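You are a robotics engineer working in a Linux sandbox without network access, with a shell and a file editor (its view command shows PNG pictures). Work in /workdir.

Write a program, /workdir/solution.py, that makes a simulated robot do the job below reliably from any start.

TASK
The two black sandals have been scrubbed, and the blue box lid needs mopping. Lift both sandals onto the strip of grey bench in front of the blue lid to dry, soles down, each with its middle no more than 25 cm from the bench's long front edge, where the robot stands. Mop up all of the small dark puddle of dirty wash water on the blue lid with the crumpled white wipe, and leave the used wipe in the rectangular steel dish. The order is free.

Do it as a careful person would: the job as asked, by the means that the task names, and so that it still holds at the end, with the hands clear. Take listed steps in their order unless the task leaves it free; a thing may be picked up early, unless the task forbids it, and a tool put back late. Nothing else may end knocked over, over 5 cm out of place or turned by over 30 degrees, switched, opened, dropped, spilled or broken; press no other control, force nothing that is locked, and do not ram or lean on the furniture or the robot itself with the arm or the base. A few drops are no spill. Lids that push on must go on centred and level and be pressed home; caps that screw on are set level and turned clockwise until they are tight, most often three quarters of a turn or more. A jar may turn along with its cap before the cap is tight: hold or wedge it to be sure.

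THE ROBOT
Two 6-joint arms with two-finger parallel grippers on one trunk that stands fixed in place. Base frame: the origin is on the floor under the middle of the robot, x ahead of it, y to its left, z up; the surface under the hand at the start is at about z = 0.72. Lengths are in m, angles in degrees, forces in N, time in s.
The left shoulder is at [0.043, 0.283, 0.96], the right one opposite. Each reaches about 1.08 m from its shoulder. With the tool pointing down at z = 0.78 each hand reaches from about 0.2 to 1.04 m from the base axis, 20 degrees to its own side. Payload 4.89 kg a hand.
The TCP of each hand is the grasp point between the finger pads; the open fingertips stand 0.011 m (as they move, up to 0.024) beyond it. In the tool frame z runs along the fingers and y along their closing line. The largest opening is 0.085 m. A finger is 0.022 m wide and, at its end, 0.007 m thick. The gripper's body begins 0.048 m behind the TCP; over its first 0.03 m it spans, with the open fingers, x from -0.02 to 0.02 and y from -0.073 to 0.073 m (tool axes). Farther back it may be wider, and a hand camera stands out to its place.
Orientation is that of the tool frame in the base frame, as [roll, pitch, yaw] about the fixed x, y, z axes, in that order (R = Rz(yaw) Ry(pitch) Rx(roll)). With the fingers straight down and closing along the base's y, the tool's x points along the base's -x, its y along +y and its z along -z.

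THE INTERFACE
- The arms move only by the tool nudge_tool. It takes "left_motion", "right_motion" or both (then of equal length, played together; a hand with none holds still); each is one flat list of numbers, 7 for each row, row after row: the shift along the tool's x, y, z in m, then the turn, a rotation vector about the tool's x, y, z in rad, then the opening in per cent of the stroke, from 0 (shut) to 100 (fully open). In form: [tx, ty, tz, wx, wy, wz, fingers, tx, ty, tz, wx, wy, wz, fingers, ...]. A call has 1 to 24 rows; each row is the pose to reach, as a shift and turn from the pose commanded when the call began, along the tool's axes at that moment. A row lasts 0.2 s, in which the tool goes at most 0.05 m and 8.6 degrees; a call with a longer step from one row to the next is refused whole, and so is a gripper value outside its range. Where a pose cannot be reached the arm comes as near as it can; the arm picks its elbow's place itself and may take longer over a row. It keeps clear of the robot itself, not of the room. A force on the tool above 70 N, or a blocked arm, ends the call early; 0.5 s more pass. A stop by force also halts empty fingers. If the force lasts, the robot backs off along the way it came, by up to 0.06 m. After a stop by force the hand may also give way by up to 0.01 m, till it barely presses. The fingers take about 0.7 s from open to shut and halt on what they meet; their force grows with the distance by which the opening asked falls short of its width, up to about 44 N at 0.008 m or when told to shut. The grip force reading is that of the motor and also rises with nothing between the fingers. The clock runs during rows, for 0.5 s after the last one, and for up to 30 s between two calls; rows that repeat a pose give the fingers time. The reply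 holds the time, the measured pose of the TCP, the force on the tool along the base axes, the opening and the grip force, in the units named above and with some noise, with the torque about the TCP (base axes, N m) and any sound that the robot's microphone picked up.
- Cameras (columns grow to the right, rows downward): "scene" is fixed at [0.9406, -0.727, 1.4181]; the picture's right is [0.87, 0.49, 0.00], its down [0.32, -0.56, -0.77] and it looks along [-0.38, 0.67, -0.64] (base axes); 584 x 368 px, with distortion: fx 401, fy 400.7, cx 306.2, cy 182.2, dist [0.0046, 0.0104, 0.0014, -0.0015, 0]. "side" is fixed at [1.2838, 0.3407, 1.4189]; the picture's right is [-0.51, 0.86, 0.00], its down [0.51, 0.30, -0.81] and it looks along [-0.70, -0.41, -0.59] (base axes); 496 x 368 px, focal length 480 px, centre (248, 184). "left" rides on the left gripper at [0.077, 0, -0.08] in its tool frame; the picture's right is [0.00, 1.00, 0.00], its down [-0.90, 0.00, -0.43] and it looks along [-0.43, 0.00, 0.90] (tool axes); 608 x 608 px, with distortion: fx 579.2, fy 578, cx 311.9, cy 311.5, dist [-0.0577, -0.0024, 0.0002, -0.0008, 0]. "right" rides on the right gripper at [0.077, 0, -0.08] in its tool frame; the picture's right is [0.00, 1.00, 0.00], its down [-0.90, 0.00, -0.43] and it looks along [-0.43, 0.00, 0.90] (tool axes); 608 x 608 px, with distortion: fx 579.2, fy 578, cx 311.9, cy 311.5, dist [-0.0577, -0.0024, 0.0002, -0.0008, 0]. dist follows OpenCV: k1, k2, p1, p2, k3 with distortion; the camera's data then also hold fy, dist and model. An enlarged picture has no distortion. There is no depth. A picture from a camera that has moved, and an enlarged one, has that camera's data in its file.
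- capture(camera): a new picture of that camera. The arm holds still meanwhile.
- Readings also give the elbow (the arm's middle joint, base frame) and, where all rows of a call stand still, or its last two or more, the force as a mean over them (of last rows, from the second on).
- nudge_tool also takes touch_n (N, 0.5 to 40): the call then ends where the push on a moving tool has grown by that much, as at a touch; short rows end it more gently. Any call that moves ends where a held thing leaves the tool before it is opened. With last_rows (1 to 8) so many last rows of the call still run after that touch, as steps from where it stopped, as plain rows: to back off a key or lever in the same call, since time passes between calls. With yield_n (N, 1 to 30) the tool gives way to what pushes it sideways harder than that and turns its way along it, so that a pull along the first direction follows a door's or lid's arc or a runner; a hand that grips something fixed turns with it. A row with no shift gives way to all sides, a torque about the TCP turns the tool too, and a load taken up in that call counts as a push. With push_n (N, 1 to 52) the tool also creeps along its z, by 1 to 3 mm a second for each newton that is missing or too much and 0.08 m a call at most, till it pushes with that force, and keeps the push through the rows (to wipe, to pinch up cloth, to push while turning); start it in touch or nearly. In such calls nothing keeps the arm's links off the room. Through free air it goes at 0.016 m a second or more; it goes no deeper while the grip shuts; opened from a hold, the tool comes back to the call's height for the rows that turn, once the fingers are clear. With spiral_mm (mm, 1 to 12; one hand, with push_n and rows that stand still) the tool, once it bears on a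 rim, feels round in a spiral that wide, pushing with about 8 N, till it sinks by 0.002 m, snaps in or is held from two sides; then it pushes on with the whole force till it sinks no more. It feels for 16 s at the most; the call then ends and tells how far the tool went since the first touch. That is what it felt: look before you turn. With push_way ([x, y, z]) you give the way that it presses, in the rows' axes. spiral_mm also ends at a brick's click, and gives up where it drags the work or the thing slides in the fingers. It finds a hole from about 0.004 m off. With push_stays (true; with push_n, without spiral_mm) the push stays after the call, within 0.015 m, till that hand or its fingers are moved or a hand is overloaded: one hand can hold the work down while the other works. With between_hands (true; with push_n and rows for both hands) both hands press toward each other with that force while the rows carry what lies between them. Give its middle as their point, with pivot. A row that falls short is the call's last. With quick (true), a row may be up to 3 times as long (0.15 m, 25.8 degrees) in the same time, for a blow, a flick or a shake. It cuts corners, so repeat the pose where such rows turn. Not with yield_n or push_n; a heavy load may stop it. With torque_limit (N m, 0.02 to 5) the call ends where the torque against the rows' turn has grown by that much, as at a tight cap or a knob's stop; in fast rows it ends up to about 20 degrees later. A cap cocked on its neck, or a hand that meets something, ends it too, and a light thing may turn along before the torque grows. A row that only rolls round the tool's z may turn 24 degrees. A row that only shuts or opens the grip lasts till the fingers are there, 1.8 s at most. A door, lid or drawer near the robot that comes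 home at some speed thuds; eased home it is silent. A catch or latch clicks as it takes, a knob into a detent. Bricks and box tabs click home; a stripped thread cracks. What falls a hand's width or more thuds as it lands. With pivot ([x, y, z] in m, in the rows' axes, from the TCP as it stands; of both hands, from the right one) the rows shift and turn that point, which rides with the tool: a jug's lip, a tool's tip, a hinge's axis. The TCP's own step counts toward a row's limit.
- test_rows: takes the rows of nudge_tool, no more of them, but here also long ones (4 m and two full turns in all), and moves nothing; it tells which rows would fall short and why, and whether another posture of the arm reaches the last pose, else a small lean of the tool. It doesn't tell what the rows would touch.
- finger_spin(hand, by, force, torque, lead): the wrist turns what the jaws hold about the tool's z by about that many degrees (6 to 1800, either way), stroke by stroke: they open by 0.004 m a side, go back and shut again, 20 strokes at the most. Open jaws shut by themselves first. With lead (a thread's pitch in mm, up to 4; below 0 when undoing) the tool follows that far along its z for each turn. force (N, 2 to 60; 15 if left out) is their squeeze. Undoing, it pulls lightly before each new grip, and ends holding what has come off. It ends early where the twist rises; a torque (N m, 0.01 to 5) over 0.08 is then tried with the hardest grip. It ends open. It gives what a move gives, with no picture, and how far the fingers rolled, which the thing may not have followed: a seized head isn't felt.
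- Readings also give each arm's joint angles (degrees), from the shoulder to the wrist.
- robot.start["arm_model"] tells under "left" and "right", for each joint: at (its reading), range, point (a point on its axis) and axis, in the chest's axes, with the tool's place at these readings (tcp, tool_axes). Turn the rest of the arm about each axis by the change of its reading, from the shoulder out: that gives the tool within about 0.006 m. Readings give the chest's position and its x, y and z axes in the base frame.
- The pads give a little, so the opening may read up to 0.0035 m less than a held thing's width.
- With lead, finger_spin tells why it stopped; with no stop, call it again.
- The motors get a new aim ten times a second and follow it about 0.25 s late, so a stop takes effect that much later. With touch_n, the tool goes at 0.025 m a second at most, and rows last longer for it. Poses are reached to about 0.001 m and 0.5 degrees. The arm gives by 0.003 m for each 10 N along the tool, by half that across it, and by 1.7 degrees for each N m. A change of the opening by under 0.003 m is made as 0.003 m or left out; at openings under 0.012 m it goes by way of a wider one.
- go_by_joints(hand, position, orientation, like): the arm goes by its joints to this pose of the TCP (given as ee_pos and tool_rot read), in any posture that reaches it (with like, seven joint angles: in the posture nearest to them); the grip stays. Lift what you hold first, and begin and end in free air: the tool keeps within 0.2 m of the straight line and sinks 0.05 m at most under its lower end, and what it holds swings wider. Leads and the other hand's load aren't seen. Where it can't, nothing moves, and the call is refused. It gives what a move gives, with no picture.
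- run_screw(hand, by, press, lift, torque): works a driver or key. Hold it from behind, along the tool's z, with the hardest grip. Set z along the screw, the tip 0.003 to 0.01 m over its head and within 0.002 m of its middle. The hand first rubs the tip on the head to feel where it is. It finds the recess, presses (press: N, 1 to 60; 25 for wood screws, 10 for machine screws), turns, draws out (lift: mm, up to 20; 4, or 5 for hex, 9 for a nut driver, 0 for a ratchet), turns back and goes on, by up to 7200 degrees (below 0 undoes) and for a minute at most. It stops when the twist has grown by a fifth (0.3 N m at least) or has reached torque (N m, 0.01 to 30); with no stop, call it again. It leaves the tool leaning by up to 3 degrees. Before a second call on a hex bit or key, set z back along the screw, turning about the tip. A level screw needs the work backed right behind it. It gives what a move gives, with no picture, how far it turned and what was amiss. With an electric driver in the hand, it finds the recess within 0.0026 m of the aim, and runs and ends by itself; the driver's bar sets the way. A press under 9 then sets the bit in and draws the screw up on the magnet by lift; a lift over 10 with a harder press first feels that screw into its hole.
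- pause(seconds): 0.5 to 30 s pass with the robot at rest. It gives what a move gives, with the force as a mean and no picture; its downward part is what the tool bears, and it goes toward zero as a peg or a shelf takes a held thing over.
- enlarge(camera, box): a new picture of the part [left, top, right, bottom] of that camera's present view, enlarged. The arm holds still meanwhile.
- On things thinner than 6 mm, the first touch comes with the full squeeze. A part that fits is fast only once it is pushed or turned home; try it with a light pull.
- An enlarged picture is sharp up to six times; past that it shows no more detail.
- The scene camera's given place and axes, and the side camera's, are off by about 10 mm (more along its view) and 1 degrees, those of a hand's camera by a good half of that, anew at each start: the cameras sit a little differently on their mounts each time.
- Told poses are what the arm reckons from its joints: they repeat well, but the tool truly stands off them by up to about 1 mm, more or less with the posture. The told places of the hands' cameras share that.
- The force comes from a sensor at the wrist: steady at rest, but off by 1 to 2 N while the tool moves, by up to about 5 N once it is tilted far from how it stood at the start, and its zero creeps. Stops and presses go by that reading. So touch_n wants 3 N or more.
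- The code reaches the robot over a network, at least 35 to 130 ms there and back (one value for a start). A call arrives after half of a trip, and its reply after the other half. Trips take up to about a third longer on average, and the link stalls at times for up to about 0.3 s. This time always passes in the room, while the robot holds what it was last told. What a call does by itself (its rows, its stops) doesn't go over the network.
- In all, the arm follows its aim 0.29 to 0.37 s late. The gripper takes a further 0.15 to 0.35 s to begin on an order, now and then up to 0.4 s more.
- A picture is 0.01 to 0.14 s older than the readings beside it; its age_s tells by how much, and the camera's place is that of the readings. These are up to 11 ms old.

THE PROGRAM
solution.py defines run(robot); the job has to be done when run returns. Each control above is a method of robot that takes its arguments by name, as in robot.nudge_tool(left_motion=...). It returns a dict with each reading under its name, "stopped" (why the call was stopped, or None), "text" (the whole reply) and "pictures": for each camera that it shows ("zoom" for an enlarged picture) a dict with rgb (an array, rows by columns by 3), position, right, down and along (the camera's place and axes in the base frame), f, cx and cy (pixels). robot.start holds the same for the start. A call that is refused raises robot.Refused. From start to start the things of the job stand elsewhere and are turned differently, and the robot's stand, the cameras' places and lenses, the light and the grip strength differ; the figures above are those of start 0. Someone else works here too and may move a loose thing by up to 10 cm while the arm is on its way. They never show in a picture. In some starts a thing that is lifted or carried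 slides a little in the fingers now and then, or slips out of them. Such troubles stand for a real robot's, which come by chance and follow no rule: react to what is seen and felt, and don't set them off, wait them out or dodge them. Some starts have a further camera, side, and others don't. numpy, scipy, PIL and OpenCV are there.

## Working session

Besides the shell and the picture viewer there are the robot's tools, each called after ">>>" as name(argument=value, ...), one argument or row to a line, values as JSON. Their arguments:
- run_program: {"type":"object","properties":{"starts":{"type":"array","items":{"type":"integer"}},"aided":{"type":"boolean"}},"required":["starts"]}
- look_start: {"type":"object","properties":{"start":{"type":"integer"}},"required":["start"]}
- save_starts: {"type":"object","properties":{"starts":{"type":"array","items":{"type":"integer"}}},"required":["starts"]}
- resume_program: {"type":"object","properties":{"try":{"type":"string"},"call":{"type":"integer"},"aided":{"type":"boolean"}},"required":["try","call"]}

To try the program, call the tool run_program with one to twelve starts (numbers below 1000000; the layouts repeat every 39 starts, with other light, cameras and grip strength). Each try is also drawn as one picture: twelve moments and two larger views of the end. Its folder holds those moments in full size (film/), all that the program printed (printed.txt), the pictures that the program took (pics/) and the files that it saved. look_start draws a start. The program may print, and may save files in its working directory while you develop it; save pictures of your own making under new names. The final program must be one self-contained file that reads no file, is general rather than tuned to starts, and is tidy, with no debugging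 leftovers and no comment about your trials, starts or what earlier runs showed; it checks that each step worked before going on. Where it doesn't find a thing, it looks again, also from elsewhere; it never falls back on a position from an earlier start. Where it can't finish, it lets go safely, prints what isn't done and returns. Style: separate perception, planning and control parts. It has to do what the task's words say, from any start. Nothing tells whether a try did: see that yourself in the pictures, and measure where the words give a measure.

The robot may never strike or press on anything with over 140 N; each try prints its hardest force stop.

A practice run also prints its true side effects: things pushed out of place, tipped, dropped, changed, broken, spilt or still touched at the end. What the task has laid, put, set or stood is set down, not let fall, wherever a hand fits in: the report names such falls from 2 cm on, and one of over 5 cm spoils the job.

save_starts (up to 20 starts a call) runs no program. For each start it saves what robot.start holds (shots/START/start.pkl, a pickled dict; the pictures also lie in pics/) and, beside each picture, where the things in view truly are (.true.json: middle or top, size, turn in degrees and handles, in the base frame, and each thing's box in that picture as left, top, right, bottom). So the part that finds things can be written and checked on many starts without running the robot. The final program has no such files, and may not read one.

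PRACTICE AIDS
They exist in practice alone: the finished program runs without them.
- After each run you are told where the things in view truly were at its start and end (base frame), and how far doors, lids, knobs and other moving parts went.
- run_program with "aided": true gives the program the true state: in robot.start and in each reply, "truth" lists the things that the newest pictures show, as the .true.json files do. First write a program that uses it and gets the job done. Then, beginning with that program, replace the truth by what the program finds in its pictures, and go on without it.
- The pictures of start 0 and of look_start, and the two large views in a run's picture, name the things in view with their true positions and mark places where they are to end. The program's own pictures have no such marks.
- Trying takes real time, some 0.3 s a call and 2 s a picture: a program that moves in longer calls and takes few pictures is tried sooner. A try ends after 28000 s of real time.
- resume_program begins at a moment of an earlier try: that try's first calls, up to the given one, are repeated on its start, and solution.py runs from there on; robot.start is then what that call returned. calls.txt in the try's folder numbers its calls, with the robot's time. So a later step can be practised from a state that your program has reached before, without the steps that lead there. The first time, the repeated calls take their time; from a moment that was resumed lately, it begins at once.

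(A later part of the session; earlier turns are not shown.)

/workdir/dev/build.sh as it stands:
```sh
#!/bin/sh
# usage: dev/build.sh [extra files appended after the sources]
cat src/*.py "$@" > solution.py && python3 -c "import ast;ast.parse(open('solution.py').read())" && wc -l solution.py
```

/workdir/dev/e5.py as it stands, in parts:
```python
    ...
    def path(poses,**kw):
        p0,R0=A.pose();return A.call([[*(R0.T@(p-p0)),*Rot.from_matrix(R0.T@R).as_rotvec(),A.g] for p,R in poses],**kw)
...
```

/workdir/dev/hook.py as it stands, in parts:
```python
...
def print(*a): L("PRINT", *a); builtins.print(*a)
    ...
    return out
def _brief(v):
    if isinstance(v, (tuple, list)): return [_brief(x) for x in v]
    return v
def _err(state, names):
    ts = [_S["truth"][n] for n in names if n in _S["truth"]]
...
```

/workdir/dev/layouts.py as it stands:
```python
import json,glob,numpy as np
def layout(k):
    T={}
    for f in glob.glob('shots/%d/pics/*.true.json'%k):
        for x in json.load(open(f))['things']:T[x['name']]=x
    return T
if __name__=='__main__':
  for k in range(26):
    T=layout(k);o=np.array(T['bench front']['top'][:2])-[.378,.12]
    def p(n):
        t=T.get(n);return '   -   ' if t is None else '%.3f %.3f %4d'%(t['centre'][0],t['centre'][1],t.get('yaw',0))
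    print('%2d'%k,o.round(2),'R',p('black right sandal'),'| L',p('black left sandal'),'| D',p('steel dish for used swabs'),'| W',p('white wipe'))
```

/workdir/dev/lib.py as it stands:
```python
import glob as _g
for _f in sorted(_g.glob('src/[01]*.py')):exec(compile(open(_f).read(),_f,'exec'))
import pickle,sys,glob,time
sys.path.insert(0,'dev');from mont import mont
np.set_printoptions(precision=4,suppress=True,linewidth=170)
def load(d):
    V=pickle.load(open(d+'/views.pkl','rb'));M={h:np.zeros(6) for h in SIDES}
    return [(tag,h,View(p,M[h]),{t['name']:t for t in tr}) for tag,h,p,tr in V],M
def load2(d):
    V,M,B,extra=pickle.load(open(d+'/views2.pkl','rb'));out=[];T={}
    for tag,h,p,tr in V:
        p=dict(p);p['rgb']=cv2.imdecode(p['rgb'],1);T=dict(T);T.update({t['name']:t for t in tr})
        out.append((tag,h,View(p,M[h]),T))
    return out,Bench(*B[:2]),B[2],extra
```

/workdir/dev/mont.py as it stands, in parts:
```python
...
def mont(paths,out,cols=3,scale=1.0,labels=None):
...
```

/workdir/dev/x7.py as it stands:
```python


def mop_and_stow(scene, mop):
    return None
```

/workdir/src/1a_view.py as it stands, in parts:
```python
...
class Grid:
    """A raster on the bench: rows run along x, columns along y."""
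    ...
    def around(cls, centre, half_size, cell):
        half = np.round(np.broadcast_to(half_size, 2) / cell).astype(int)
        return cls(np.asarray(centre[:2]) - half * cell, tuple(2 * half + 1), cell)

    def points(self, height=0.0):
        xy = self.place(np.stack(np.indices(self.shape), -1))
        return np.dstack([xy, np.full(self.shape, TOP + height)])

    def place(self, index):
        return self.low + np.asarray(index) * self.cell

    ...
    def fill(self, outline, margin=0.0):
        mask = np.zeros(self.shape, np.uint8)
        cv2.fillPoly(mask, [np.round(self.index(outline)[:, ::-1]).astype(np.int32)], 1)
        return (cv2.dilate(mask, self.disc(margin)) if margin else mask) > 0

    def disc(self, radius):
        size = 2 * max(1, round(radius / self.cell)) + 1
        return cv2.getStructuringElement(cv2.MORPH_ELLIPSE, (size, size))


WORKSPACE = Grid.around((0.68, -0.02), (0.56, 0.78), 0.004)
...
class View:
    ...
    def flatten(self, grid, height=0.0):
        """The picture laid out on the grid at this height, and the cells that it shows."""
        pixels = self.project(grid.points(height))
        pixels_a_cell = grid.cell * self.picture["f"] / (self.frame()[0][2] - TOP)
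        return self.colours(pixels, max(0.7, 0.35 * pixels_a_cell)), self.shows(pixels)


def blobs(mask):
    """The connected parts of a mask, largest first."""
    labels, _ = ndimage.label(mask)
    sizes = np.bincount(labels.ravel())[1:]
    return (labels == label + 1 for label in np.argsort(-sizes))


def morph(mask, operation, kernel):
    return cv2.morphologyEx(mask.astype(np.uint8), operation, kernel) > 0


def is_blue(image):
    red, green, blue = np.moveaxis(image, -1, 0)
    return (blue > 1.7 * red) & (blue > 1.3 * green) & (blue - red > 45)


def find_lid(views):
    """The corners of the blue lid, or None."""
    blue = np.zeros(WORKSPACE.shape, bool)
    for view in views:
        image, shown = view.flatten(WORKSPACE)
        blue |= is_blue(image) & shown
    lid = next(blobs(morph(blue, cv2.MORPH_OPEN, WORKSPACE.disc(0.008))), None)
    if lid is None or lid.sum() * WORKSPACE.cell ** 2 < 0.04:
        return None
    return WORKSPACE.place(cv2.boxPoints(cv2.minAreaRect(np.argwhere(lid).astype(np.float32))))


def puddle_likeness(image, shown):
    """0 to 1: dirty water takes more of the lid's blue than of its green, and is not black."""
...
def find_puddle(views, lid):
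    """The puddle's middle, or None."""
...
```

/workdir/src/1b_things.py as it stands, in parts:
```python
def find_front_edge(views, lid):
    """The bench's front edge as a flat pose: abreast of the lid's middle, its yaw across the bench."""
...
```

View /workdir/runs/027_start2/film.png

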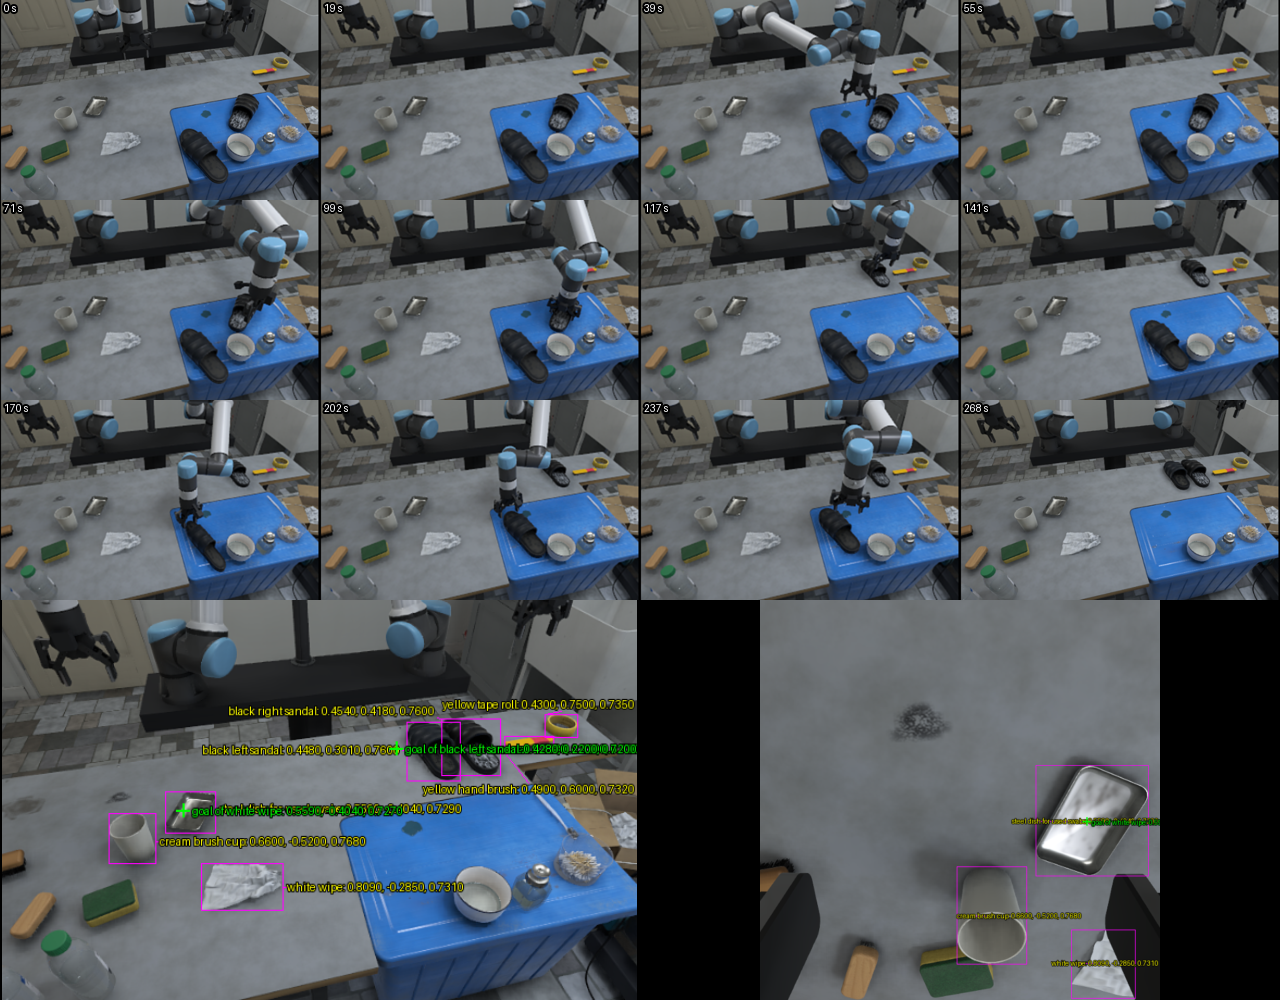

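```bash
cd /workdir; cat > dev/v1.py <<'EOF'
exec(open('dev/lib.py').read())
V,bench,cl,_=load2(sys.argv[1]);print(bench.lid)
ims=[]
for tag,h,v,T in V[:8]:
    im=v.picture['rgb'][...,::-1].copy();ims.append(im)
for tag,h,v,T in V[:8]:
    im=v.picture['rgb'][...,::-1].copy();im[~is_blue(v.rgb+1)]//=4;ims.append(im)
mont(ims,'view/a.png',4,.5)
EOF
python3 dev/v1.py runs/027_start2
```

```text
[[0.644 0.22 ]
 [1.056 0.22 ]
 [1.056 0.556]
 [0.644 0.556]]
```

View /workdir/view/a.png

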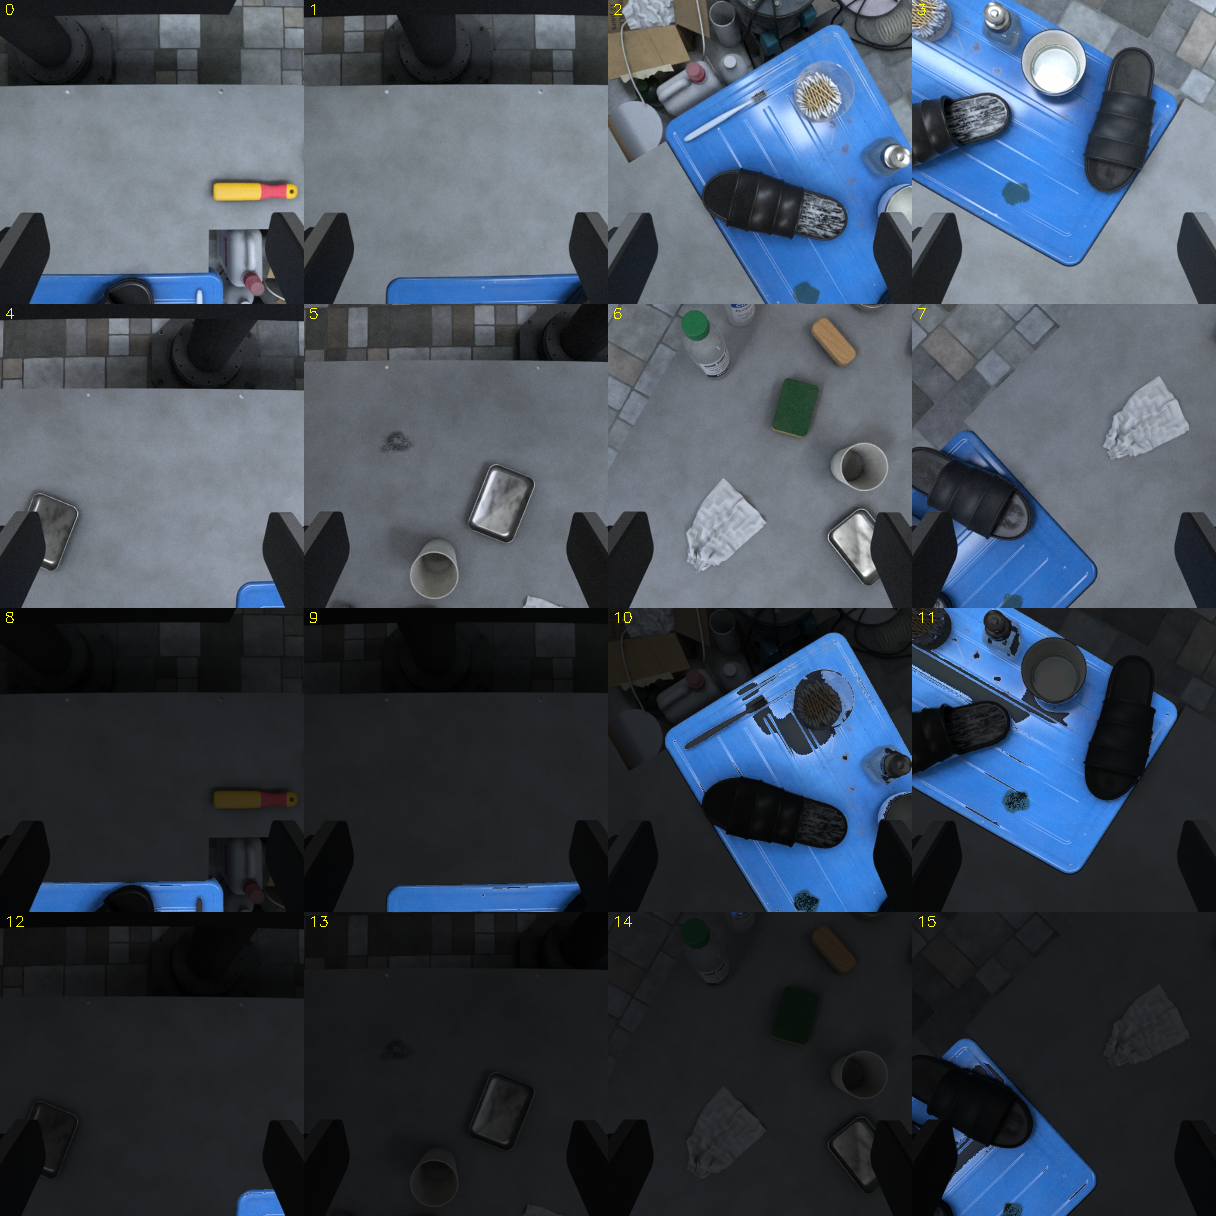

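```bash
cd /workdir; python3 - <<'EOF'
p='src/1a_view.py';s=open(p).read()
s=s.replace('''    lid = next(blobs(morph(blue, cv2.MORPH_OPEN, WORKSPACE.disc(0.008))), None)
    if lid is None or lid.sum() * WORKSPACE.cell ** 2 < 0.04:
        return None
    return WORKSPACE.place(cv2.boxPoints(cv2.minAreaRect(np.argwhere(lid).astype(np.float32))))
''','''    blue = morph(blue, cv2.MORPH_OPEN, WORKSPACE.disc(0.008))
    lid = blue & next(blobs(morph(blue, cv2.MORPH_DILATE, WORKSPACE.disc(0.04))), False)
    if lid.sum() * WORKSPACE.cell ** 2 < 0.08:
        return None
    return WORKSPACE.place(cv2.boxPoints(cv2.minAreaRect(np.argwhere(lid).astype(np.float32))))
''')
open(p,'w').write(s)
EOF
cat > dev/v2.py <<'EOF'
exec(open('dev/lib.py').read())
from layouts import layout
import os
ims=[]
for d in sys.argv[1:]:
    if os.path.exists(d+'/views2.pkl'):V=load2(d)[0]
    elif os.path.exists(d+'/views.pkl'):V=load(d)[0]
    else:continue
    views=[v for tag,h,v,T in V[:8]]
    k=int(d.split('start')[1])%39;o=np.array(layout(k)['bench front']['top'][:2])-[.378,.12]
    lid=find_lid(views)
    if lid is None:print(d,V[0][0],'none');continue
    grid = Grid.around(lid.mean(axis=0), np.ptp(lid, axis=0) / 2, 0.002)
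    total, count = np.zeros(grid.shape), np.zeros(grid.shape)
    for view in views:
        image, shown = view.flatten(grid);total += puddle_likeness(image, shown);count += shown
    like = cv2.GaussianBlur(total / np.maximum(count, 1) * grid.fill(lid), (0, 0), 0.008 / grid.cell)
    near=np.linalg.norm(grid.points()[...,:2]-o-[.681,.03],axis=-1)<.05
    print(d,(lid.min(0)-o).round(3),(lid.max(0)-o).round(3),'true %.2f false %.2f'%(like[near].max(),like[~near].max()),find_puddle(views,lid)-o,find_front_edge(views,lid)-[*o,0])
EOF
python3 dev/v2.py runs/01[789]* runs/02[57]*
```

```text
runs/018_start0 [ 0.587 -0.143] [1.002 0.453] true 0.95 false 0.52 [0.6823 0.0285] [ 0.238  0.155 -1.5  ]
runs/018_start12 [ 0.6   -0.154] [1.004 0.453] true 0.97 false 0.54 [0.6814 0.0278] [0.24   0.1494 0.5   ]
runs/018_start17 [ 0.595 -0.163] [0.997 0.435] true 0.83 false 0.50 [0.685  0.0228] [0.252  0.1362 0.    ]
runs/018_start19 [ 0.592 -0.15 ] [1.   0.45] true 0.95 false 0.57 [0.6814 0.0296] [ 0.232  0.15  -0.5  ]
runs/018_start21 [ 0.587 -0.147] [1.021 0.46 ] true 0.91 false 0.55 [0.6835 0.0328] [0.234  0.1564 0.    ]
runs/018_start25 [ 0.595 -0.149] [1.001 0.455] true 0.95 false 0.52 [0.6787 0.0294] [ 0.238   0.1531 -1.5   ]
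runs/018_start3 [ 0.598 -0.148] [0.998 0.448] true 0.95 false 0.51 [0.6826 0.0303] [0.238 0.15  0.5  ]
runs/018_start8 [ 0.587 -0.147] [1.013 0.462] true 0.91 false 0.61 [0.6819 0.0341] [ 0.228   0.1574 -1.5   ]Traceback (most recent call last):
  File "/workdir/dev/v2.py", line 6, in <module>
    if os.path.exists(d+'/views2.pkl'):V=load2(d)[0]
                                         ~~~~~^^^
  File "<string>", line 13, in load2
TypeError: 'NoneType' object is not subscriptable
```

```bash
cd /workdir; sed -i 's/return out,Bench(\*B\[:2\]),B\[2\],extra/return out,B and Bench(*B[:2]),B and B[2],extra/; s/View(p,M\[h\]),T))/View(p,M[h] if M else np.zeros(6)),T))/' dev/lib.py; python3 dev/v2.py runs/019* runs/02[57]*
```

```text
runs/019_start0 look/survey/run none
runs/019_start17 look/survey/run none
runs/019_start2 look/survey/run none
runs/019_start25 look/survey/run none
runs/019_start3 look/survey/run none
runs/019_start9 look/survey/run none
runs/025_start3 [ 0.593 -0.152] [1.009 0.455] true 0.96 false 0.56 [0.6807 0.0294] [0.238 0.151 0.   ]
runs/027_start2 [ 0.594 -0.152] [1.006 0.456] true 0.96 false 0.58 [0.6843 0.0305] [0.234 0.152 0.   ]
```

```bash
cd /workdir; cat >> dev/v2.py <<'EOF'
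    ims.append(cv2.applyColorMap((np.clip(total/np.maximum(count,1),0,1)*255).astype('u1'),cv2.COLORMAP_JET))
mont(ims,'view/a.png',4,1)
EOF
python3 dev/v2.py runs/018* runs/02[57]* >/dev/null
```

```text
(no output)
```

View /workdir/view/a.png

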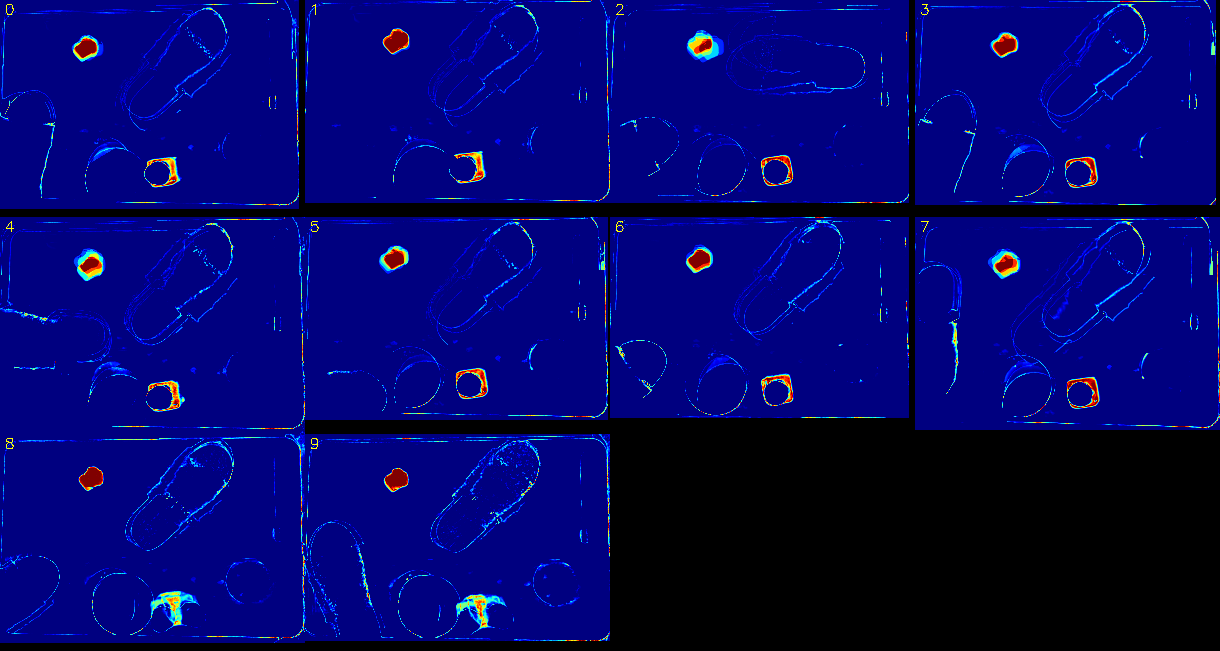

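```bash
cd /workdir; python3 - <<'EOF'
p='src/1a_view.py';s=open(p).read()
s=s.replace('''        total += puddle_likeness(image, shown)
        count += shown
''','''        likeness = puddle_likeness(image, shown)
        total += likeness - (shown & ~is_blue(image) & (likeness < 0.1))
        count += shown
''').replace("(0, 0), 0.008 / grid.cell)\n    if likeness.max() < 0.4","(0, 0), 0.01 / grid.cell)\n    if likeness.max() < 0.45")
open(p,'w').write(s)
p='dev/v2.py';s=open(p).read()
s=s.replace("total += puddle_likeness(image, shown);","lk=puddle_likeness(image, shown);total += lk-(shown&~is_blue(image)&(lk<.1));").replace("0.008 / grid.cell","0.01 / grid.cell")
open(p,'w').write(s)
EOF
python3 dev/v2.py runs/018* runs/02[57]* | cut -c1-110; dev/build.sh dev/x7.py dev/hook.py
```

```text
runs/018_start0 [ 0.587 -0.143] [1.002 0.453] true 0.88 false 0.32 [0.6823 0.0284] [ 0.238  0.155 -1.5  ]
runs/018_start12 [ 0.6   -0.154] [1.004 0.453] true 0.91 false 0.34 [0.6815 0.0275] [0.24   0.1494 0.5   ]
runs/018_start17 [ 0.595 -0.163] [0.997 0.435] true 0.75 false 0.25 [0.6861 0.0233] [0.252  0.1362 0.    ]
runs/018_start19 [ 0.592 -0.15 ] [1.   0.45] true 0.87 false 0.34 [0.6818 0.0294] [ 0.232  0.15  -0.5  ]
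runs/018_start21 [ 0.587 -0.147] [1.021 0.46 ] true 0.84 false 0.35 [0.6836 0.0326] [0.234  0.1564 0.    ]
runs/018_start25 [ 0.595 -0.149] [1.001 0.455] true 0.86 false 0.30 [0.6791 0.0292] [ 0.238   0.1531 -1.5   ]
runs/018_start3 [ 0.598 -0.148] [0.998 0.448] true 0.88 false 0.30 [0.6826 0.0304] [0.238 0.15  0.5  ]
runs/018_start8 [ 0.587 -0.147] [1.013 0.462] true 0.82 false 0.38 [0.6822 0.0338] [ 0.228   0.1574 -1.5   ]
runs/025_start3 [ 0.593 -0.152] [1.009 0.455] true 0.89 false 0.44 [0.6805 0.0295] [0.238 0.151 0.   ]
runs/027_start2 [ 0.594 -0.152] [1.006 0.456] true 0.89 false 0.43 [0.6841 0.0303] [0.234 0.152 0.   ]
1490 solution.py
```

```bash
cd /workdir; sed -i 's/likeness.max() < 0.45/likeness.max() < 0.55/' src/1a_view.py; python3 - <<'EOF'
p='dev/hook.py';s=open(p).read()
s=s.replace('''def _brief(v):
''','''def _brief(v):
    if isinstance(v, SoleGrasp): return "%s %d,%d T%d t%d" % (v.hand, *(1e3 * np.array(v.tip)), round(v.turn), v.tilt)
    if isinstance(v, np.ndarray) and v.ndim == 2: return v[-1, :3].round(3)
''')
open(p,'w').write(s)
EOF
cat > dev/s1.sh <<'EOF'
#!/bin/sh
for d in "$@"; do echo "== $d"; grep -v '   #' $d/log.txt | grep -v 'plan_lift None\|PRINT None' | sed 's/ cpu.*//; s/tilt 0 z 0.76//g; s/  */ /g' | cut -c1-${W:-150}; done
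EOF
chmod +x dev/s1.sh; dev/build.sh dev/x7.py dev/hook.py
```

```text
1492 solution.py
```

>>> run_program(
  starts=[0,3,8,9,12,16,17,21,22,25],
  aided=true,
)

```text
start 0: the program ran to its end; ended at 377 s after 183 calls; force stops 0; side effects: none; picture: runs/028_start0/film.png
truly, at the start (base frame, m): black right sandal middle [0.716, 0.209, 0.76], turned 136.0 degrees; bench front top [0.378, 0.12, 0.72], turned -90.0 degrees; black left sandal middle [0.901, -0.095, 0.76], turned 173.0 degrees; white wipe middle [0.759, -0.385, 0.731], its own corners [[0.755, -0.305, 0.727], [0.687, -0.45, 0.722], [0.801, -0.483, 0.72], [0.78, -0.311, 0.725]], 61% lying open; steel dish for used swabs middle [0.364, -0.24, 0.729], turned 131.0 degrees; steel pump dish middle [0.93, 0.192, 0.815], slid to -0.0 (shut 0.0, open 0.006); steel pump collar middle [0.93, 0.192, 0.768], turned -81.0 degrees; pale blue toothbrush middle [0.72, 0.4, 0.727], turned 0.0 degrees; cotton swab middle [0.868, 0.339, 0.747], turned -74.0 degrees; cotton swab middle [0.867, 0.334, 0.741], turned -66.0 degrees; cotton swab middle [0.865, 0.345, 0.743], turned -99.0 degrees; cotton swab middle [0.87, 0.344, 0.743], turned -99.0 degrees; cotton swab middle [0.871, 0.336, 0.741], turned -66.0 degrees; cotton swab middle [0.871, 0.33, 0.735], turned -51.0 degrees; cotton swab middle [0.876, 0.347, 0.746], turned -99.0 degrees; cotton swab middle [0.875, 0.34, 0.741], turned -66.0 degrees
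truly, at the end (base frame, m): black right sandal middle [0.407, 0.268, 0.76], turned -179.0 degrees; bench front top [0.378, 0.12, 0.72], turned -90.0 degrees; black left sandal middle [0.408, 0.028, 0.76], turned 180.0 degrees; white wipe middle [0.759, -0.385, 0.731], its own corners [[0.755, -0.305, 0.727], [0.687, -0.45, 0.722], [0.801, -0.483, 0.72], [0.78, -0.311, 0.725]], 61% lying open; steel dish for used swabs middle [0.364, -0.24, 0.729], turned 131.0 degrees; yellow hand brush middle [0.44, 0.5, 0.732], turned -90.0 degrees; yellow tape roll middle [0.38, 0.65, 0.735], turned -90.0 degrees; cream brush cup middle [0.61, -0.62, 0.768], turned -90.0 degrees
truly, parts that move: steel pump dish slides from 0 (shut) to 6 (open) mm: -0 at the start, -0 to -0 on the way, -0 at the end
Trying again: the sandal is no longer where it was seen.
Trying again: the sandal is no longer where it was seen.
Trying again: the sandal is no longer where it was seen.
Trying again: the sandal is no longer where it was seen.
Trying again: the sandal is no longer where it was seen.
Trying again: the sandal is no longer where it was seen.
Trying again: the sandal is no longer where it was seen.
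Trying again: the sandal is no longer where it was seen.
Trying again: the sandal is no longer where it was seen.
Trying again: the sandal is no longer where it was seen.
Trying again: the sandal is no longer where it was seen.
Trying again: the sandal is no longer where it was seen.
Trying again: the sandal is no longer where it was seen.
Trying again: the sandal is no longer where it was seen.
Trying again: the sandal is no longer where it was seen.
Trying again: the sandal is no longer where it was seen.
The sandal is not in the fingers.
None

start 3: the program ran to its end; ended at 288 s after 135 calls; force stops 0; side effects: none; picture: runs/028_start3/film.png
truly, at the start (base frame, m): black right sandal middle [0.766, 0.309, 0.76], turned 136.0 degrees; bench front top [0.428, 0.22, 0.72], turned -90.0 degrees; black left sandal middle [0.98, -0.052, 0.76], turned 128.0 degrees; white wipe middle [0.809, -0.285, 0.731], its own corners [[0.805, -0.205, 0.727], [0.737, -0.35, 0.722], [0.851, -0.383, 0.72], [0.83, -0.211, 0.725]], 61% lying open; steel dish for used swabs middle [0.515, -0.15, 0.729], turned -150.0 degrees; pale blue toothbrush middle [0.77, 0.5, 0.727], turned 0.0 degrees; yellow hand brush middle [0.49, 0.6, 0.732], turned -90.0 degrees; cotton swab middle [0.918, 0.439, 0.747], turned -74.0 degrees; cotton swab middle [0.915, 0.445, 0.743], turned -99.0 degrees; cotton swab middle [0.917, 0.434, 0.741], turned -66.0 degrees; cotton swab middle [0.92, 0.444, 0.743], turned -99.0 degrees; cotton swab middle [0.921, 0.436, 0.741], turned -66.0 degrees; cotton swab middle [0.917, 0.449, 0.738], turned -112.0 degrees; cotton swab middle [0.926, 0.447, 0.746], turned -99.0 degrees; cotton swab middle [0.921, 0.43, 0.735], turned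 -51.0 degrees; cotton swab middle [0.925, 0.44, 0.741], turned -66.0 degrees
truly, at the end (base frame, m): black right sandal middle [0.457, 0.367, 0.76], turned -180.0 degrees; bench front top [0.428, 0.22, 0.72], turned -90.0 degrees; black left sandal middle [0.462, 0.147, 0.76], turned -1.0 degrees; white wipe middle [0.809, -0.285, 0.731], its own corners [[0.805, -0.205, 0.727], [0.737, -0.35, 0.722], [0.851, -0.383, 0.72], [0.83, -0.211, 0.725]], 61% lying open; steel dish for used swabs middle [0.515, -0.15, 0.729], turned -150.0 degrees; yellow hand brush middle [0.49, 0.6, 0.732], turned -90.0 degrees; yellow tape roll middle [0.43, 0.75, 0.735], turned -90.0 degrees; cream brush cup middle [0.66, -0.52, 0.768], turned -90.0 degrees
truly, parts that move: steel pump dish slides from 0 (shut) to 6 (open) mm: -0 at the start, -0 to -0 on the way, -0 at the end
The sandal is not in the fingers.
Trying again: the sandal is no longer where it was seen.
None

start 8: the program ran to its end; ended at 157 s after 82 calls; force stops 0; side effects: none; picture: runs/028_start8/film.png
truly, at the start (base frame, m): black right sandal middle [0.716, 0.259, 0.76], turned 136.0 degrees; bench front top [0.378, 0.17, 0.72], turned -90.0 degrees; black left sandal middle [0.813, -0.058, 0.76], turned -6.0 degrees; white wipe middle [0.759, -0.335, 0.731], its own corners [[0.755, -0.255, 0.727], [0.687, -0.401, 0.722], [0.801, -0.433, 0.72], [0.78, -0.261, 0.725]], 62% lying open; steel dish for used swabs middle [0.655, -0.254, 0.729], turned 173.0 degrees; cream brush cup middle [0.61, -0.57, 0.768], turned -90.0 degrees; pale blue toothbrush middle [0.72, 0.45, 0.727], turned 0.0 degrees; sponge middle [0.75, -0.61, 0.736]; steel pump dish middle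 [0.93, 0.242, 0.815], slid to -0.0 (shut 0.0, open 0.006); steel pump collar middle [0.93, 0.242, 0.768], turned -81.0 degrees; cotton swab middle [0.868, 0.389, 0.747], turned -74.0 degrees; cotton swab middle [0.865, 0.395, 0.743], turned -99.0 degrees; cotton swab middle [0.867, 0.384, 0.741], turned -66.0 degrees; cotton swab middle [0.87, 0.394, 0.743], turned -99.0 degrees; cotton swab middle [0.871, 0.386, 0.741], turned -66.0 degrees; cotton swab middle [0.871, 0.38, 0.735], turned -51.0 degrees
truly, at the end (base frame, m): black right sandal middle [0.409, 0.315, 0.76], turned -180.0 degrees; bench front top [0.378, 0.17, 0.72], turned -90.0 degrees; black left sandal middle [0.412, 0.095, 0.76], turned -1.0 degrees; white wipe middle [0.759, -0.335, 0.731], its own corners [[0.755, -0.255, 0.727], [0.687, -0.401, 0.722], [0.801, -0.433, 0.72], [0.78, -0.261, 0.725]], 62% lying open; steel dish for used swabs middle [0.655, -0.254, 0.729], turned 173.0 degrees; yellow hand brush middle [0.44, 0.55, 0.732], turned -90.0 degrees; cream brush cup middle [0.61, -0.57, 0.768], turned -90.0 degrees; yellow tape roll middle [0.38, 0.7, 0.735], turned -90.0 degrees
truly, parts that move: steel pump dish slides from 0 (shut) to 6 (open) mm: -0 at the start, -0 to -0 on the way, -0 at the end
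None

start 9: the program ran to its end; ended at 180 s after 97 calls; force stops 1, the hardest at 70 N; side effects: none; picture: runs/028_start9/film.png
truly, at the start (base frame, m): black right sandal middle [0.716, 0.209, 0.76], turned 136.0 degrees; bench front top [0.378, 0.12, 0.72], turned -90.0 degrees; black left sandal middle [0.96, -0.142, 0.76], turned -43.0 degrees; white wipe middle [0.759, -0.385, 0.731], its own corners [[0.755, -0.305, 0.727], [0.687, -0.45, 0.722], [0.801, -0.483, 0.72], [0.78, -0.311, 0.725]], 61% lying open; steel dish for used swabs middle [0.504, -0.277, 0.729], turned 48.0 degrees; pale blue toothbrush middle [0.72, 0.4, 0.727], turned 0.0 degrees
truly, at the end (base frame, m): black right sandal middle [0.407, 0.268, 0.76], turned 135.0 degrees; bench front top [0.378, 0.12, 0.72], turned -90.0 degrees; black left sandal middle [0.412, 0.048, 0.76], turned 0.0 degrees; white wipe middle [0.759, -0.385, 0.731], its own corners [[0.755, -0.305, 0.727], [0.687, -0.45, 0.722], [0.801, -0.483, 0.72], [0.78, -0.311, 0.725]], 61% lying open; steel dish for used swabs middle [0.504, -0.277, 0.729], turned 48.0 degrees; yellow hand brush middle [0.44, 0.5, 0.732], turned -90.0 degrees; yellow tape roll middle [0.38, 0.65, 0.735], turned -90.0 degrees; cream brush cup middle [0.61, -0.62, 0.768], turned -90.0 degrees
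truly, parts that move: steel pump dish slides from 0 (shut) to 6 (open) mm: -0 at the start, -0 to -0 on the way, -0 at the end
The sandal is not in the fingers.
None

start 12: the program ran to its end; ended at 159 s after 87 calls; force stops 0; side effects: none; picture: runs/028_start12/film.png
truly, at the start (base frame, m): black right sandal middle [0.716, 0.209, 0.76], turned 136.0 degrees; bench front top [0.378, 0.12, 0.72], turned -90.0 degrees; black left sandal middle [0.93, -0.248, 0.76], turned 114.0 degrees; white wipe middle [0.759, -0.385, 0.731], its own corners [[0.755, -0.305, 0.727], [0.687, -0.45, 0.722], [0.801, -0.483, 0.72], [0.78, -0.311, 0.725]], 61% lying open; steel dish for used swabs middle [0.567, -0.507, 0.729], turned 18.0 degrees; cream brush cup middle [0.61, -0.62, 0.768], turned -90.0 degrees; pale blue toothbrush middle [0.72, 0.4, 0.727], turned 0.0 degrees; yellow hand brush middle [0.44, 0.5, 0.732], turned -90.0 degrees
truly, at the end (base frame, m): black right sandal middle [0.408, 0.268, 0.76], turned 180.0 degrees; bench front top [0.378, 0.12, 0.72], turned -90.0 degrees; black left sandal middle [0.408, 0.049, 0.76], turned 179.0 degrees; white wipe middle [0.759, -0.385, 0.731], its own corners [[0.755, -0.305, 0.727], [0.687, -0.45, 0.722], [0.801, -0.483, 0.72], [0.78, -0.311, 0.725]], 61% lying open; steel dish for used swabs middle [0.567, -0.507, 0.729], turned 18.0 degrees; yellow hand brush middle [0.44, 0.5, 0.732], turned -90.0 degrees; yellow tape roll middle [0.38, 0.65, 0.735], turned -90.0 degrees; cream brush cup middle [0.61, -0.62, 0.768], turned -90.0 degrees
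truly, parts that move: steel pump dish slides from 0 (shut) to 6 (open) mm: -0 at the start, -0 to -0 on the way, -0 at the end
None

start 16: the program ran to its end; ended at 222 s after 107 calls; force stops 0; side effects: none; picture: runs/028_start16/film.png
truly, at the start (base frame, m): black right sandal middle [0.716, 0.309, 0.76], turned 136.0 degrees; bench front top [0.378, 0.22, 0.72], turned -90.0 degrees; black left sandal middle [0.907, 0.009, 0.76], turned 168.0 degrees; white wipe middle [0.759, -0.285, 0.731], its own corners [[0.755, -0.205, 0.727], [0.687, -0.35, 0.722], [0.801, -0.383, 0.72], [0.78, -0.211, 0.725]], 61% lying open; steel dish for used swabs middle [0.396, -0.208, 0.729], turned -133.0 degrees; cream brush cup middle [0.61, -0.52, 0.768], turned -90.0 degrees; pale blue toothbrush middle [0.72, 0.5, 0.727], turned 0.0 degrees; steel pump dish middle [0.93, 0.292, 0.815], slid to -0.0 (shut 0.0, open 0.006); green screw cap middle [0.92, -0.56, 0.885], turned -90.0 degrees; steel pump collar middle [0.93, 0.292, 0.768], turned -81.0 degrees; sponge middle [0.75, -0.56, 0.736]; cotton swab middle [0.868, 0.439, 0.747], turned -74.0 degrees; cotton swab middle [0.867, 0.434, 0.741], turned -66.0 degrees; cotton swab middle [0.865, 0.445, 0.743], turned -99.0 degrees; cotton swab middle [0.871, 0.436, 0.741], turned -66.0 degrees; cotton swab middle [0.871, 0.43, 0.735], turned -51.0 degrees
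truly, at the end (base frame, m): black right sandal middle [0.408, 0.364, 0.76], turned -180.0 degrees; bench front top [0.378, 0.22, 0.72], turned -90.0 degrees; black left sandal middle [0.407, 0.204, 0.76], turned 180.0 degrees; white wipe middle [0.759, -0.285, 0.731], its own corners [[0.755, -0.205, 0.727], [0.687, -0.35, 0.722], [0.801, -0.383, 0.72], [0.78, -0.211, 0.725]], 61% lying open; steel dish for used swabs middle [0.396, -0.208, 0.729], turned -133.0 degrees; yellow hand brush middle [0.44, 0.6, 0.732], turned -90.0 degrees; cream brush cup middle [0.61, -0.52, 0.768], turned -90.0 degrees; yellow tape roll middle [0.38, 0.75, 0.735], turned -90.0 degrees
truly, parts that move: steel pump dish slides from 0 (shut) to 6 (open) mm: -0 at the start, -0 to -0 on the way, -0 at the end
Trying again: the sandal is no longer where it was seen.
Trying again: the sandal is no longer where it was seen.
Trying again: the sandal is no longer where it was seen.
None

start 17: the program ran to its end; ended at 265 s after 128 calls; force stops 0; side effects: none; picture: runs/028_start17/film.png
truly, at the start (base frame, m): black right sandal middle [0.731, 0.323, 0.76], turned -92.0 degrees; bench front top [0.378, 0.22, 0.72], turned -90.0 degrees; black left sandal middle [0.913, -0.038, 0.76], turned 119.0 degrees; white wipe middle [0.759, -0.285, 0.731], its own corners [[0.755, -0.205, 0.727], [0.687, -0.35, 0.722], [0.801, -0.383, 0.72], [0.78, -0.211, 0.725]], 61% lying open; steel dish for used swabs middle [0.507, -0.263, 0.729], turned -48.0 degrees; cream brush cup middle [0.61, -0.52, 0.768], turned -90.0 degrees; steel pump dish middle [0.93, 0.292, 0.815], slid to -0.0 (shut 0.0, open 0.006); pale blue toothbrush middle [0.72, 0.5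, 0.727], turned 0.0 degrees; steel pump collar middle [0.93, 0.292, 0.768], turned -81.0 degrees
truly, at the end (base frame, m): black right sandal middle [0.406, 0.353, 0.76], turned 180.0 degrees; bench front top [0.378, 0.22, 0.72], turned -90.0 degrees; black left sandal middle [0.407, 0.132, 0.76], turned 180.0 degrees; white wipe middle [0.759, -0.285, 0.731], its own corners [[0.755, -0.205, 0.727], [0.687, -0.35, 0.722], [0.801, -0.383, 0.72], [0.78, -0.211, 0.725]], 61% lying open; steel dish for used swabs middle [0.507, -0.263, 0.729], turned -48.0 degrees; yellow hand brush middle [0.44, 0.6, 0.732], turned -90.0 degrees; cream brush cup middle [0.61, -0.52, 0.768], turned -90.0 degrees; yellow tape roll middle [0.38, 0.75, 0.735], turned -90.0 degrees
truly, parts that move: steel pump dish slides from 0 (shut) to 6 (open) mm: -0 at the start, -0 to -0 on the way, -0 at the end
Trying again: the sandal is no longer where it was seen.
Trying again: the sandal is no longer where it was seen.
None

start 21: the program ran to its end; ended at 156 s after 84 calls; force stops 0; side effects: none; picture: runs/028_start21/film.png
truly, at the start (base frame, m): black right sandal middle [0.716, 0.209, 0.76], turned 136.0 degrees; bench front top [0.378, 0.12, 0.72], turned -90.0 degrees; black left sandal middle [0.809, -0.068, 0.76], turned -93.0 degrees; white wipe middle [0.759, -0.385, 0.731], its own corners [[0.755, -0.305, 0.727], [0.687, -0.45, 0.722], [0.801, -0.483, 0.72], [0.78, -0.311, 0.725]], 61% lying open; steel dish for used swabs middle [0.423, -0.144, 0.729], turned 152.0 degrees; pale blue toothbrush middle [0.72, 0.4, 0.727], turned 0.0 degrees; cotton swab middle [0.868, 0.339, 0.747], turned -74.0 degrees; cotton swab middle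 [0.865, 0.345, 0.743], turned -99.0 degrees; cotton swab middle [0.87, 0.344, 0.743], turned -99.0 degrees; cotton swab middle [0.867, 0.334, 0.741], turned -66.0 degrees; cotton swab middle [0.876, 0.347, 0.746], turned -99.0 degrees; cotton swab middle [0.867, 0.349, 0.738], turned -112.0 degrees; cotton swab middle [0.871, 0.336, 0.741], turned -66.0 degrees; cotton swab middle [0.875, 0.34, 0.741], turned -66.0 degrees; cotton swab middle [0.881, 0.348, 0.746], turned -99.0 degrees; cotton swab middle [0.872, 0.349, 0.738], turned -112.0 degrees
truly, at the end (base frame, m): black right sandal middle [0.408, 0.268, 0.76], turned -180.0 degrees; bench front top [0.378, 0.12, 0.72], turned -90.0 degrees; black left sandal middle [0.408, 0.11, 0.76], turned 180.0 degrees; white wipe middle [0.759, -0.385, 0.731], its own corners [[0.755, -0.305, 0.727], [0.687, -0.45, 0.722], [0.801, -0.483, 0.72], [0.78, -0.311, 0.725]], 61% lying open; steel dish for used swabs middle [0.423, -0.144, 0.729], turned 152.0 degrees; yellow hand brush middle [0.44, 0.5, 0.732], turned -90.0 degrees; yellow tape roll middle [0.38, 0.65, 0.735], turned -90.0 degrees; cream brush cup middle [0.61, -0.62, 0.768], turned -90.0 degrees
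truly, parts that move: steel pump dish slides from 0 (shut) to 6 (open) mm: -0 at the start, -0 to -0 on the way, -0 at the end
None

start 22: the program ran to its end; ended at 271 s after 132 calls; force stops 0; side effects: none; picture: runs/028_start22/film.png
truly, at the start (base frame, m): black right sandal middle [0.766, 0.259, 0.76], turned 136.0 degrees; bench front top [0.428, 0.17, 0.72], turned -90.0 degrees; black left sandal middle [0.925, -0.042, 0.76], turned -170.0 degrees; white wipe middle [0.809, -0.335, 0.731], its own corners [[0.805, -0.255, 0.727], [0.737, -0.4, 0.722], [0.851, -0.433, 0.72], [0.83, -0.261, 0.725]], 61% lying open; steel dish for used swabs middle [0.515, -0.34, 0.729], turned -58.0 degrees; pale blue toothbrush middle [0.77, 0.45, 0.727], turned 0.0 degrees; cotton swab middle [0.918, 0.389, 0.747], turned -74.0 degrees; cotton swab middle [0.915, 0.395, 0.743], turned -99.0 degrees; cotton swab middle [0.917, 0.384, 0.741], turned -66.0 degrees; cotton swab middle [0.92, 0.394, 0.743], turned -99.0 degrees; cotton swab middle [0.921, 0.386, 0.741], turned -66.0 degrees; cotton swab middle [0.926, 0.397, 0.746], turned -99.0 degrees; cotton swab middle [0.917, 0.399, 0.738], turned -112.0 degrees; cotton swab middle [0.925, 0.39, 0.741], turned -66.0 degrees; cotton swab middle [0.931, 0.398, 0.746], turned -99.0 degrees; cotton swab middle [0.922, 0.399, 0.738], turned -112.0 degrees
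truly, at the end (base frame, m): black right sandal middle [0.457, 0.314, 0.76], turned -180.0 degrees; bench front top [0.428, 0.17, 0.72], turned -90.0 degrees; black left sandal middle [0.457, 0.095, 0.76], turned -180.0 degrees; white wipe middle [0.809, -0.335, 0.731], its own corners [[0.805, -0.255, 0.727], [0.737, -0.4, 0.722], [0.851, -0.433, 0.72], [0.83, -0.261, 0.725]], 61% lying open; steel dish for used swabs middle [0.515, -0.34, 0.729], turned -58.0 degrees; yellow hand brush middle [0.49, 0.55, 0.732], turned -90.0 degrees; yellow tape roll middle [0.43, 0.7, 0.735], turned -90.0 degrees; cream brush cup middle [0.66, -0.57, 0.768], turned -90.0 degrees
truly, parts that move: steel pump dish slides from 0 (shut) to 6 (open) mm: -0 at the start, -0 to -0 on the way, -0 at the end
Trying again: the sandal is no longer where it was seen.
Trying again: the sandal is no longer where it was seen.
Trying again: the sandal is no longer where it was seen.
Trying again: the sandal is no longer where it was seen.
Trying again: the sandal is no longer where it was seen.
None

start 25: the program ran to its end; ended at 193 s after 101 calls; force stops 1, the hardest at 74 N; side effects: none; picture: runs/028_start25/film.png
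truly, at the start (base frame, m): black right sandal middle [0.716, 0.259, 0.76], turned 136.0 degrees; bench front top [0.378, 0.17, 0.72], turned -90.0 degrees; black left sandal middle [0.948, -0.074, 0.76], turned 90.0 degrees; white wipe middle [0.759, -0.335, 0.731], its own corners [[0.755, -0.255, 0.727], [0.687, -0.4, 0.722], [0.801, -0.433, 0.72], [0.78, -0.261, 0.725]], 61% lying open; steel dish for used swabs middle [0.444, -0.293, 0.729], turned 150.0 degrees; pale blue toothbrush middle [0.72, 0.45, 0.727], turned 0.0 degrees; cotton swab middle [0.868, 0.389, 0.747], turned -74.0 degrees; cotton swab middle [0.865, 0.395, 0.743], turned -99.0 degrees; cotton swab middle [0.87, 0.394, 0.743], turned -99.0 degrees; cotton swab middle [0.867, 0.384, 0.741], turned -66.0 degrees; cotton swab middle [0.876, 0.397, 0.746], turned -99.0 degrees; cotton swab middle [0.871, 0.386, 0.741], turned -66.0 degrees; cotton swab middle [0.867, 0.399, 0.738], turned -112.0 degrees; cotton swab middle [0.881, 0.398, 0.746], turned -99.0 degrees; cotton swab middle [0.875, 0.39, 0.741], turned -66.0 degrees; cotton swab middle [0.887, 0.396, 0.749], turned -68.0 degrees
truly, at the end (base frame, m): black right sandal middle [0.408, 0.359, 0.76], turned -179.0 degrees; bench front top [0.378, 0.17, 0.72], turned -90.0 degrees; black left sandal middle [0.407, 0.101, 0.76], turned 179.0 degrees; white wipe middle [0.759, -0.335, 0.731], its own corners [[0.755, -0.255, 0.727], [0.687, -0.4, 0.722], [0.801, -0.433, 0.72], [0.78, -0.261, 0.725]], 61% lying open; steel dish for used swabs middle [0.444, -0.293, 0.729], turned 150.0 degrees; yellow hand brush middle [0.44, 0.55, 0.732], turned -90.0 degrees; cream brush cup middle [0.61, -0.57, 0.768], turned -90.0 degrees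; yellow tape roll middle [0.38, 0.7, 0.735], turned -90.0 degrees
truly, parts that move: steel pump dish slides from 0 (shut) to 6 (open) mm: -0 at the start, -0 to -0 on the way, -0 at the end
None
```

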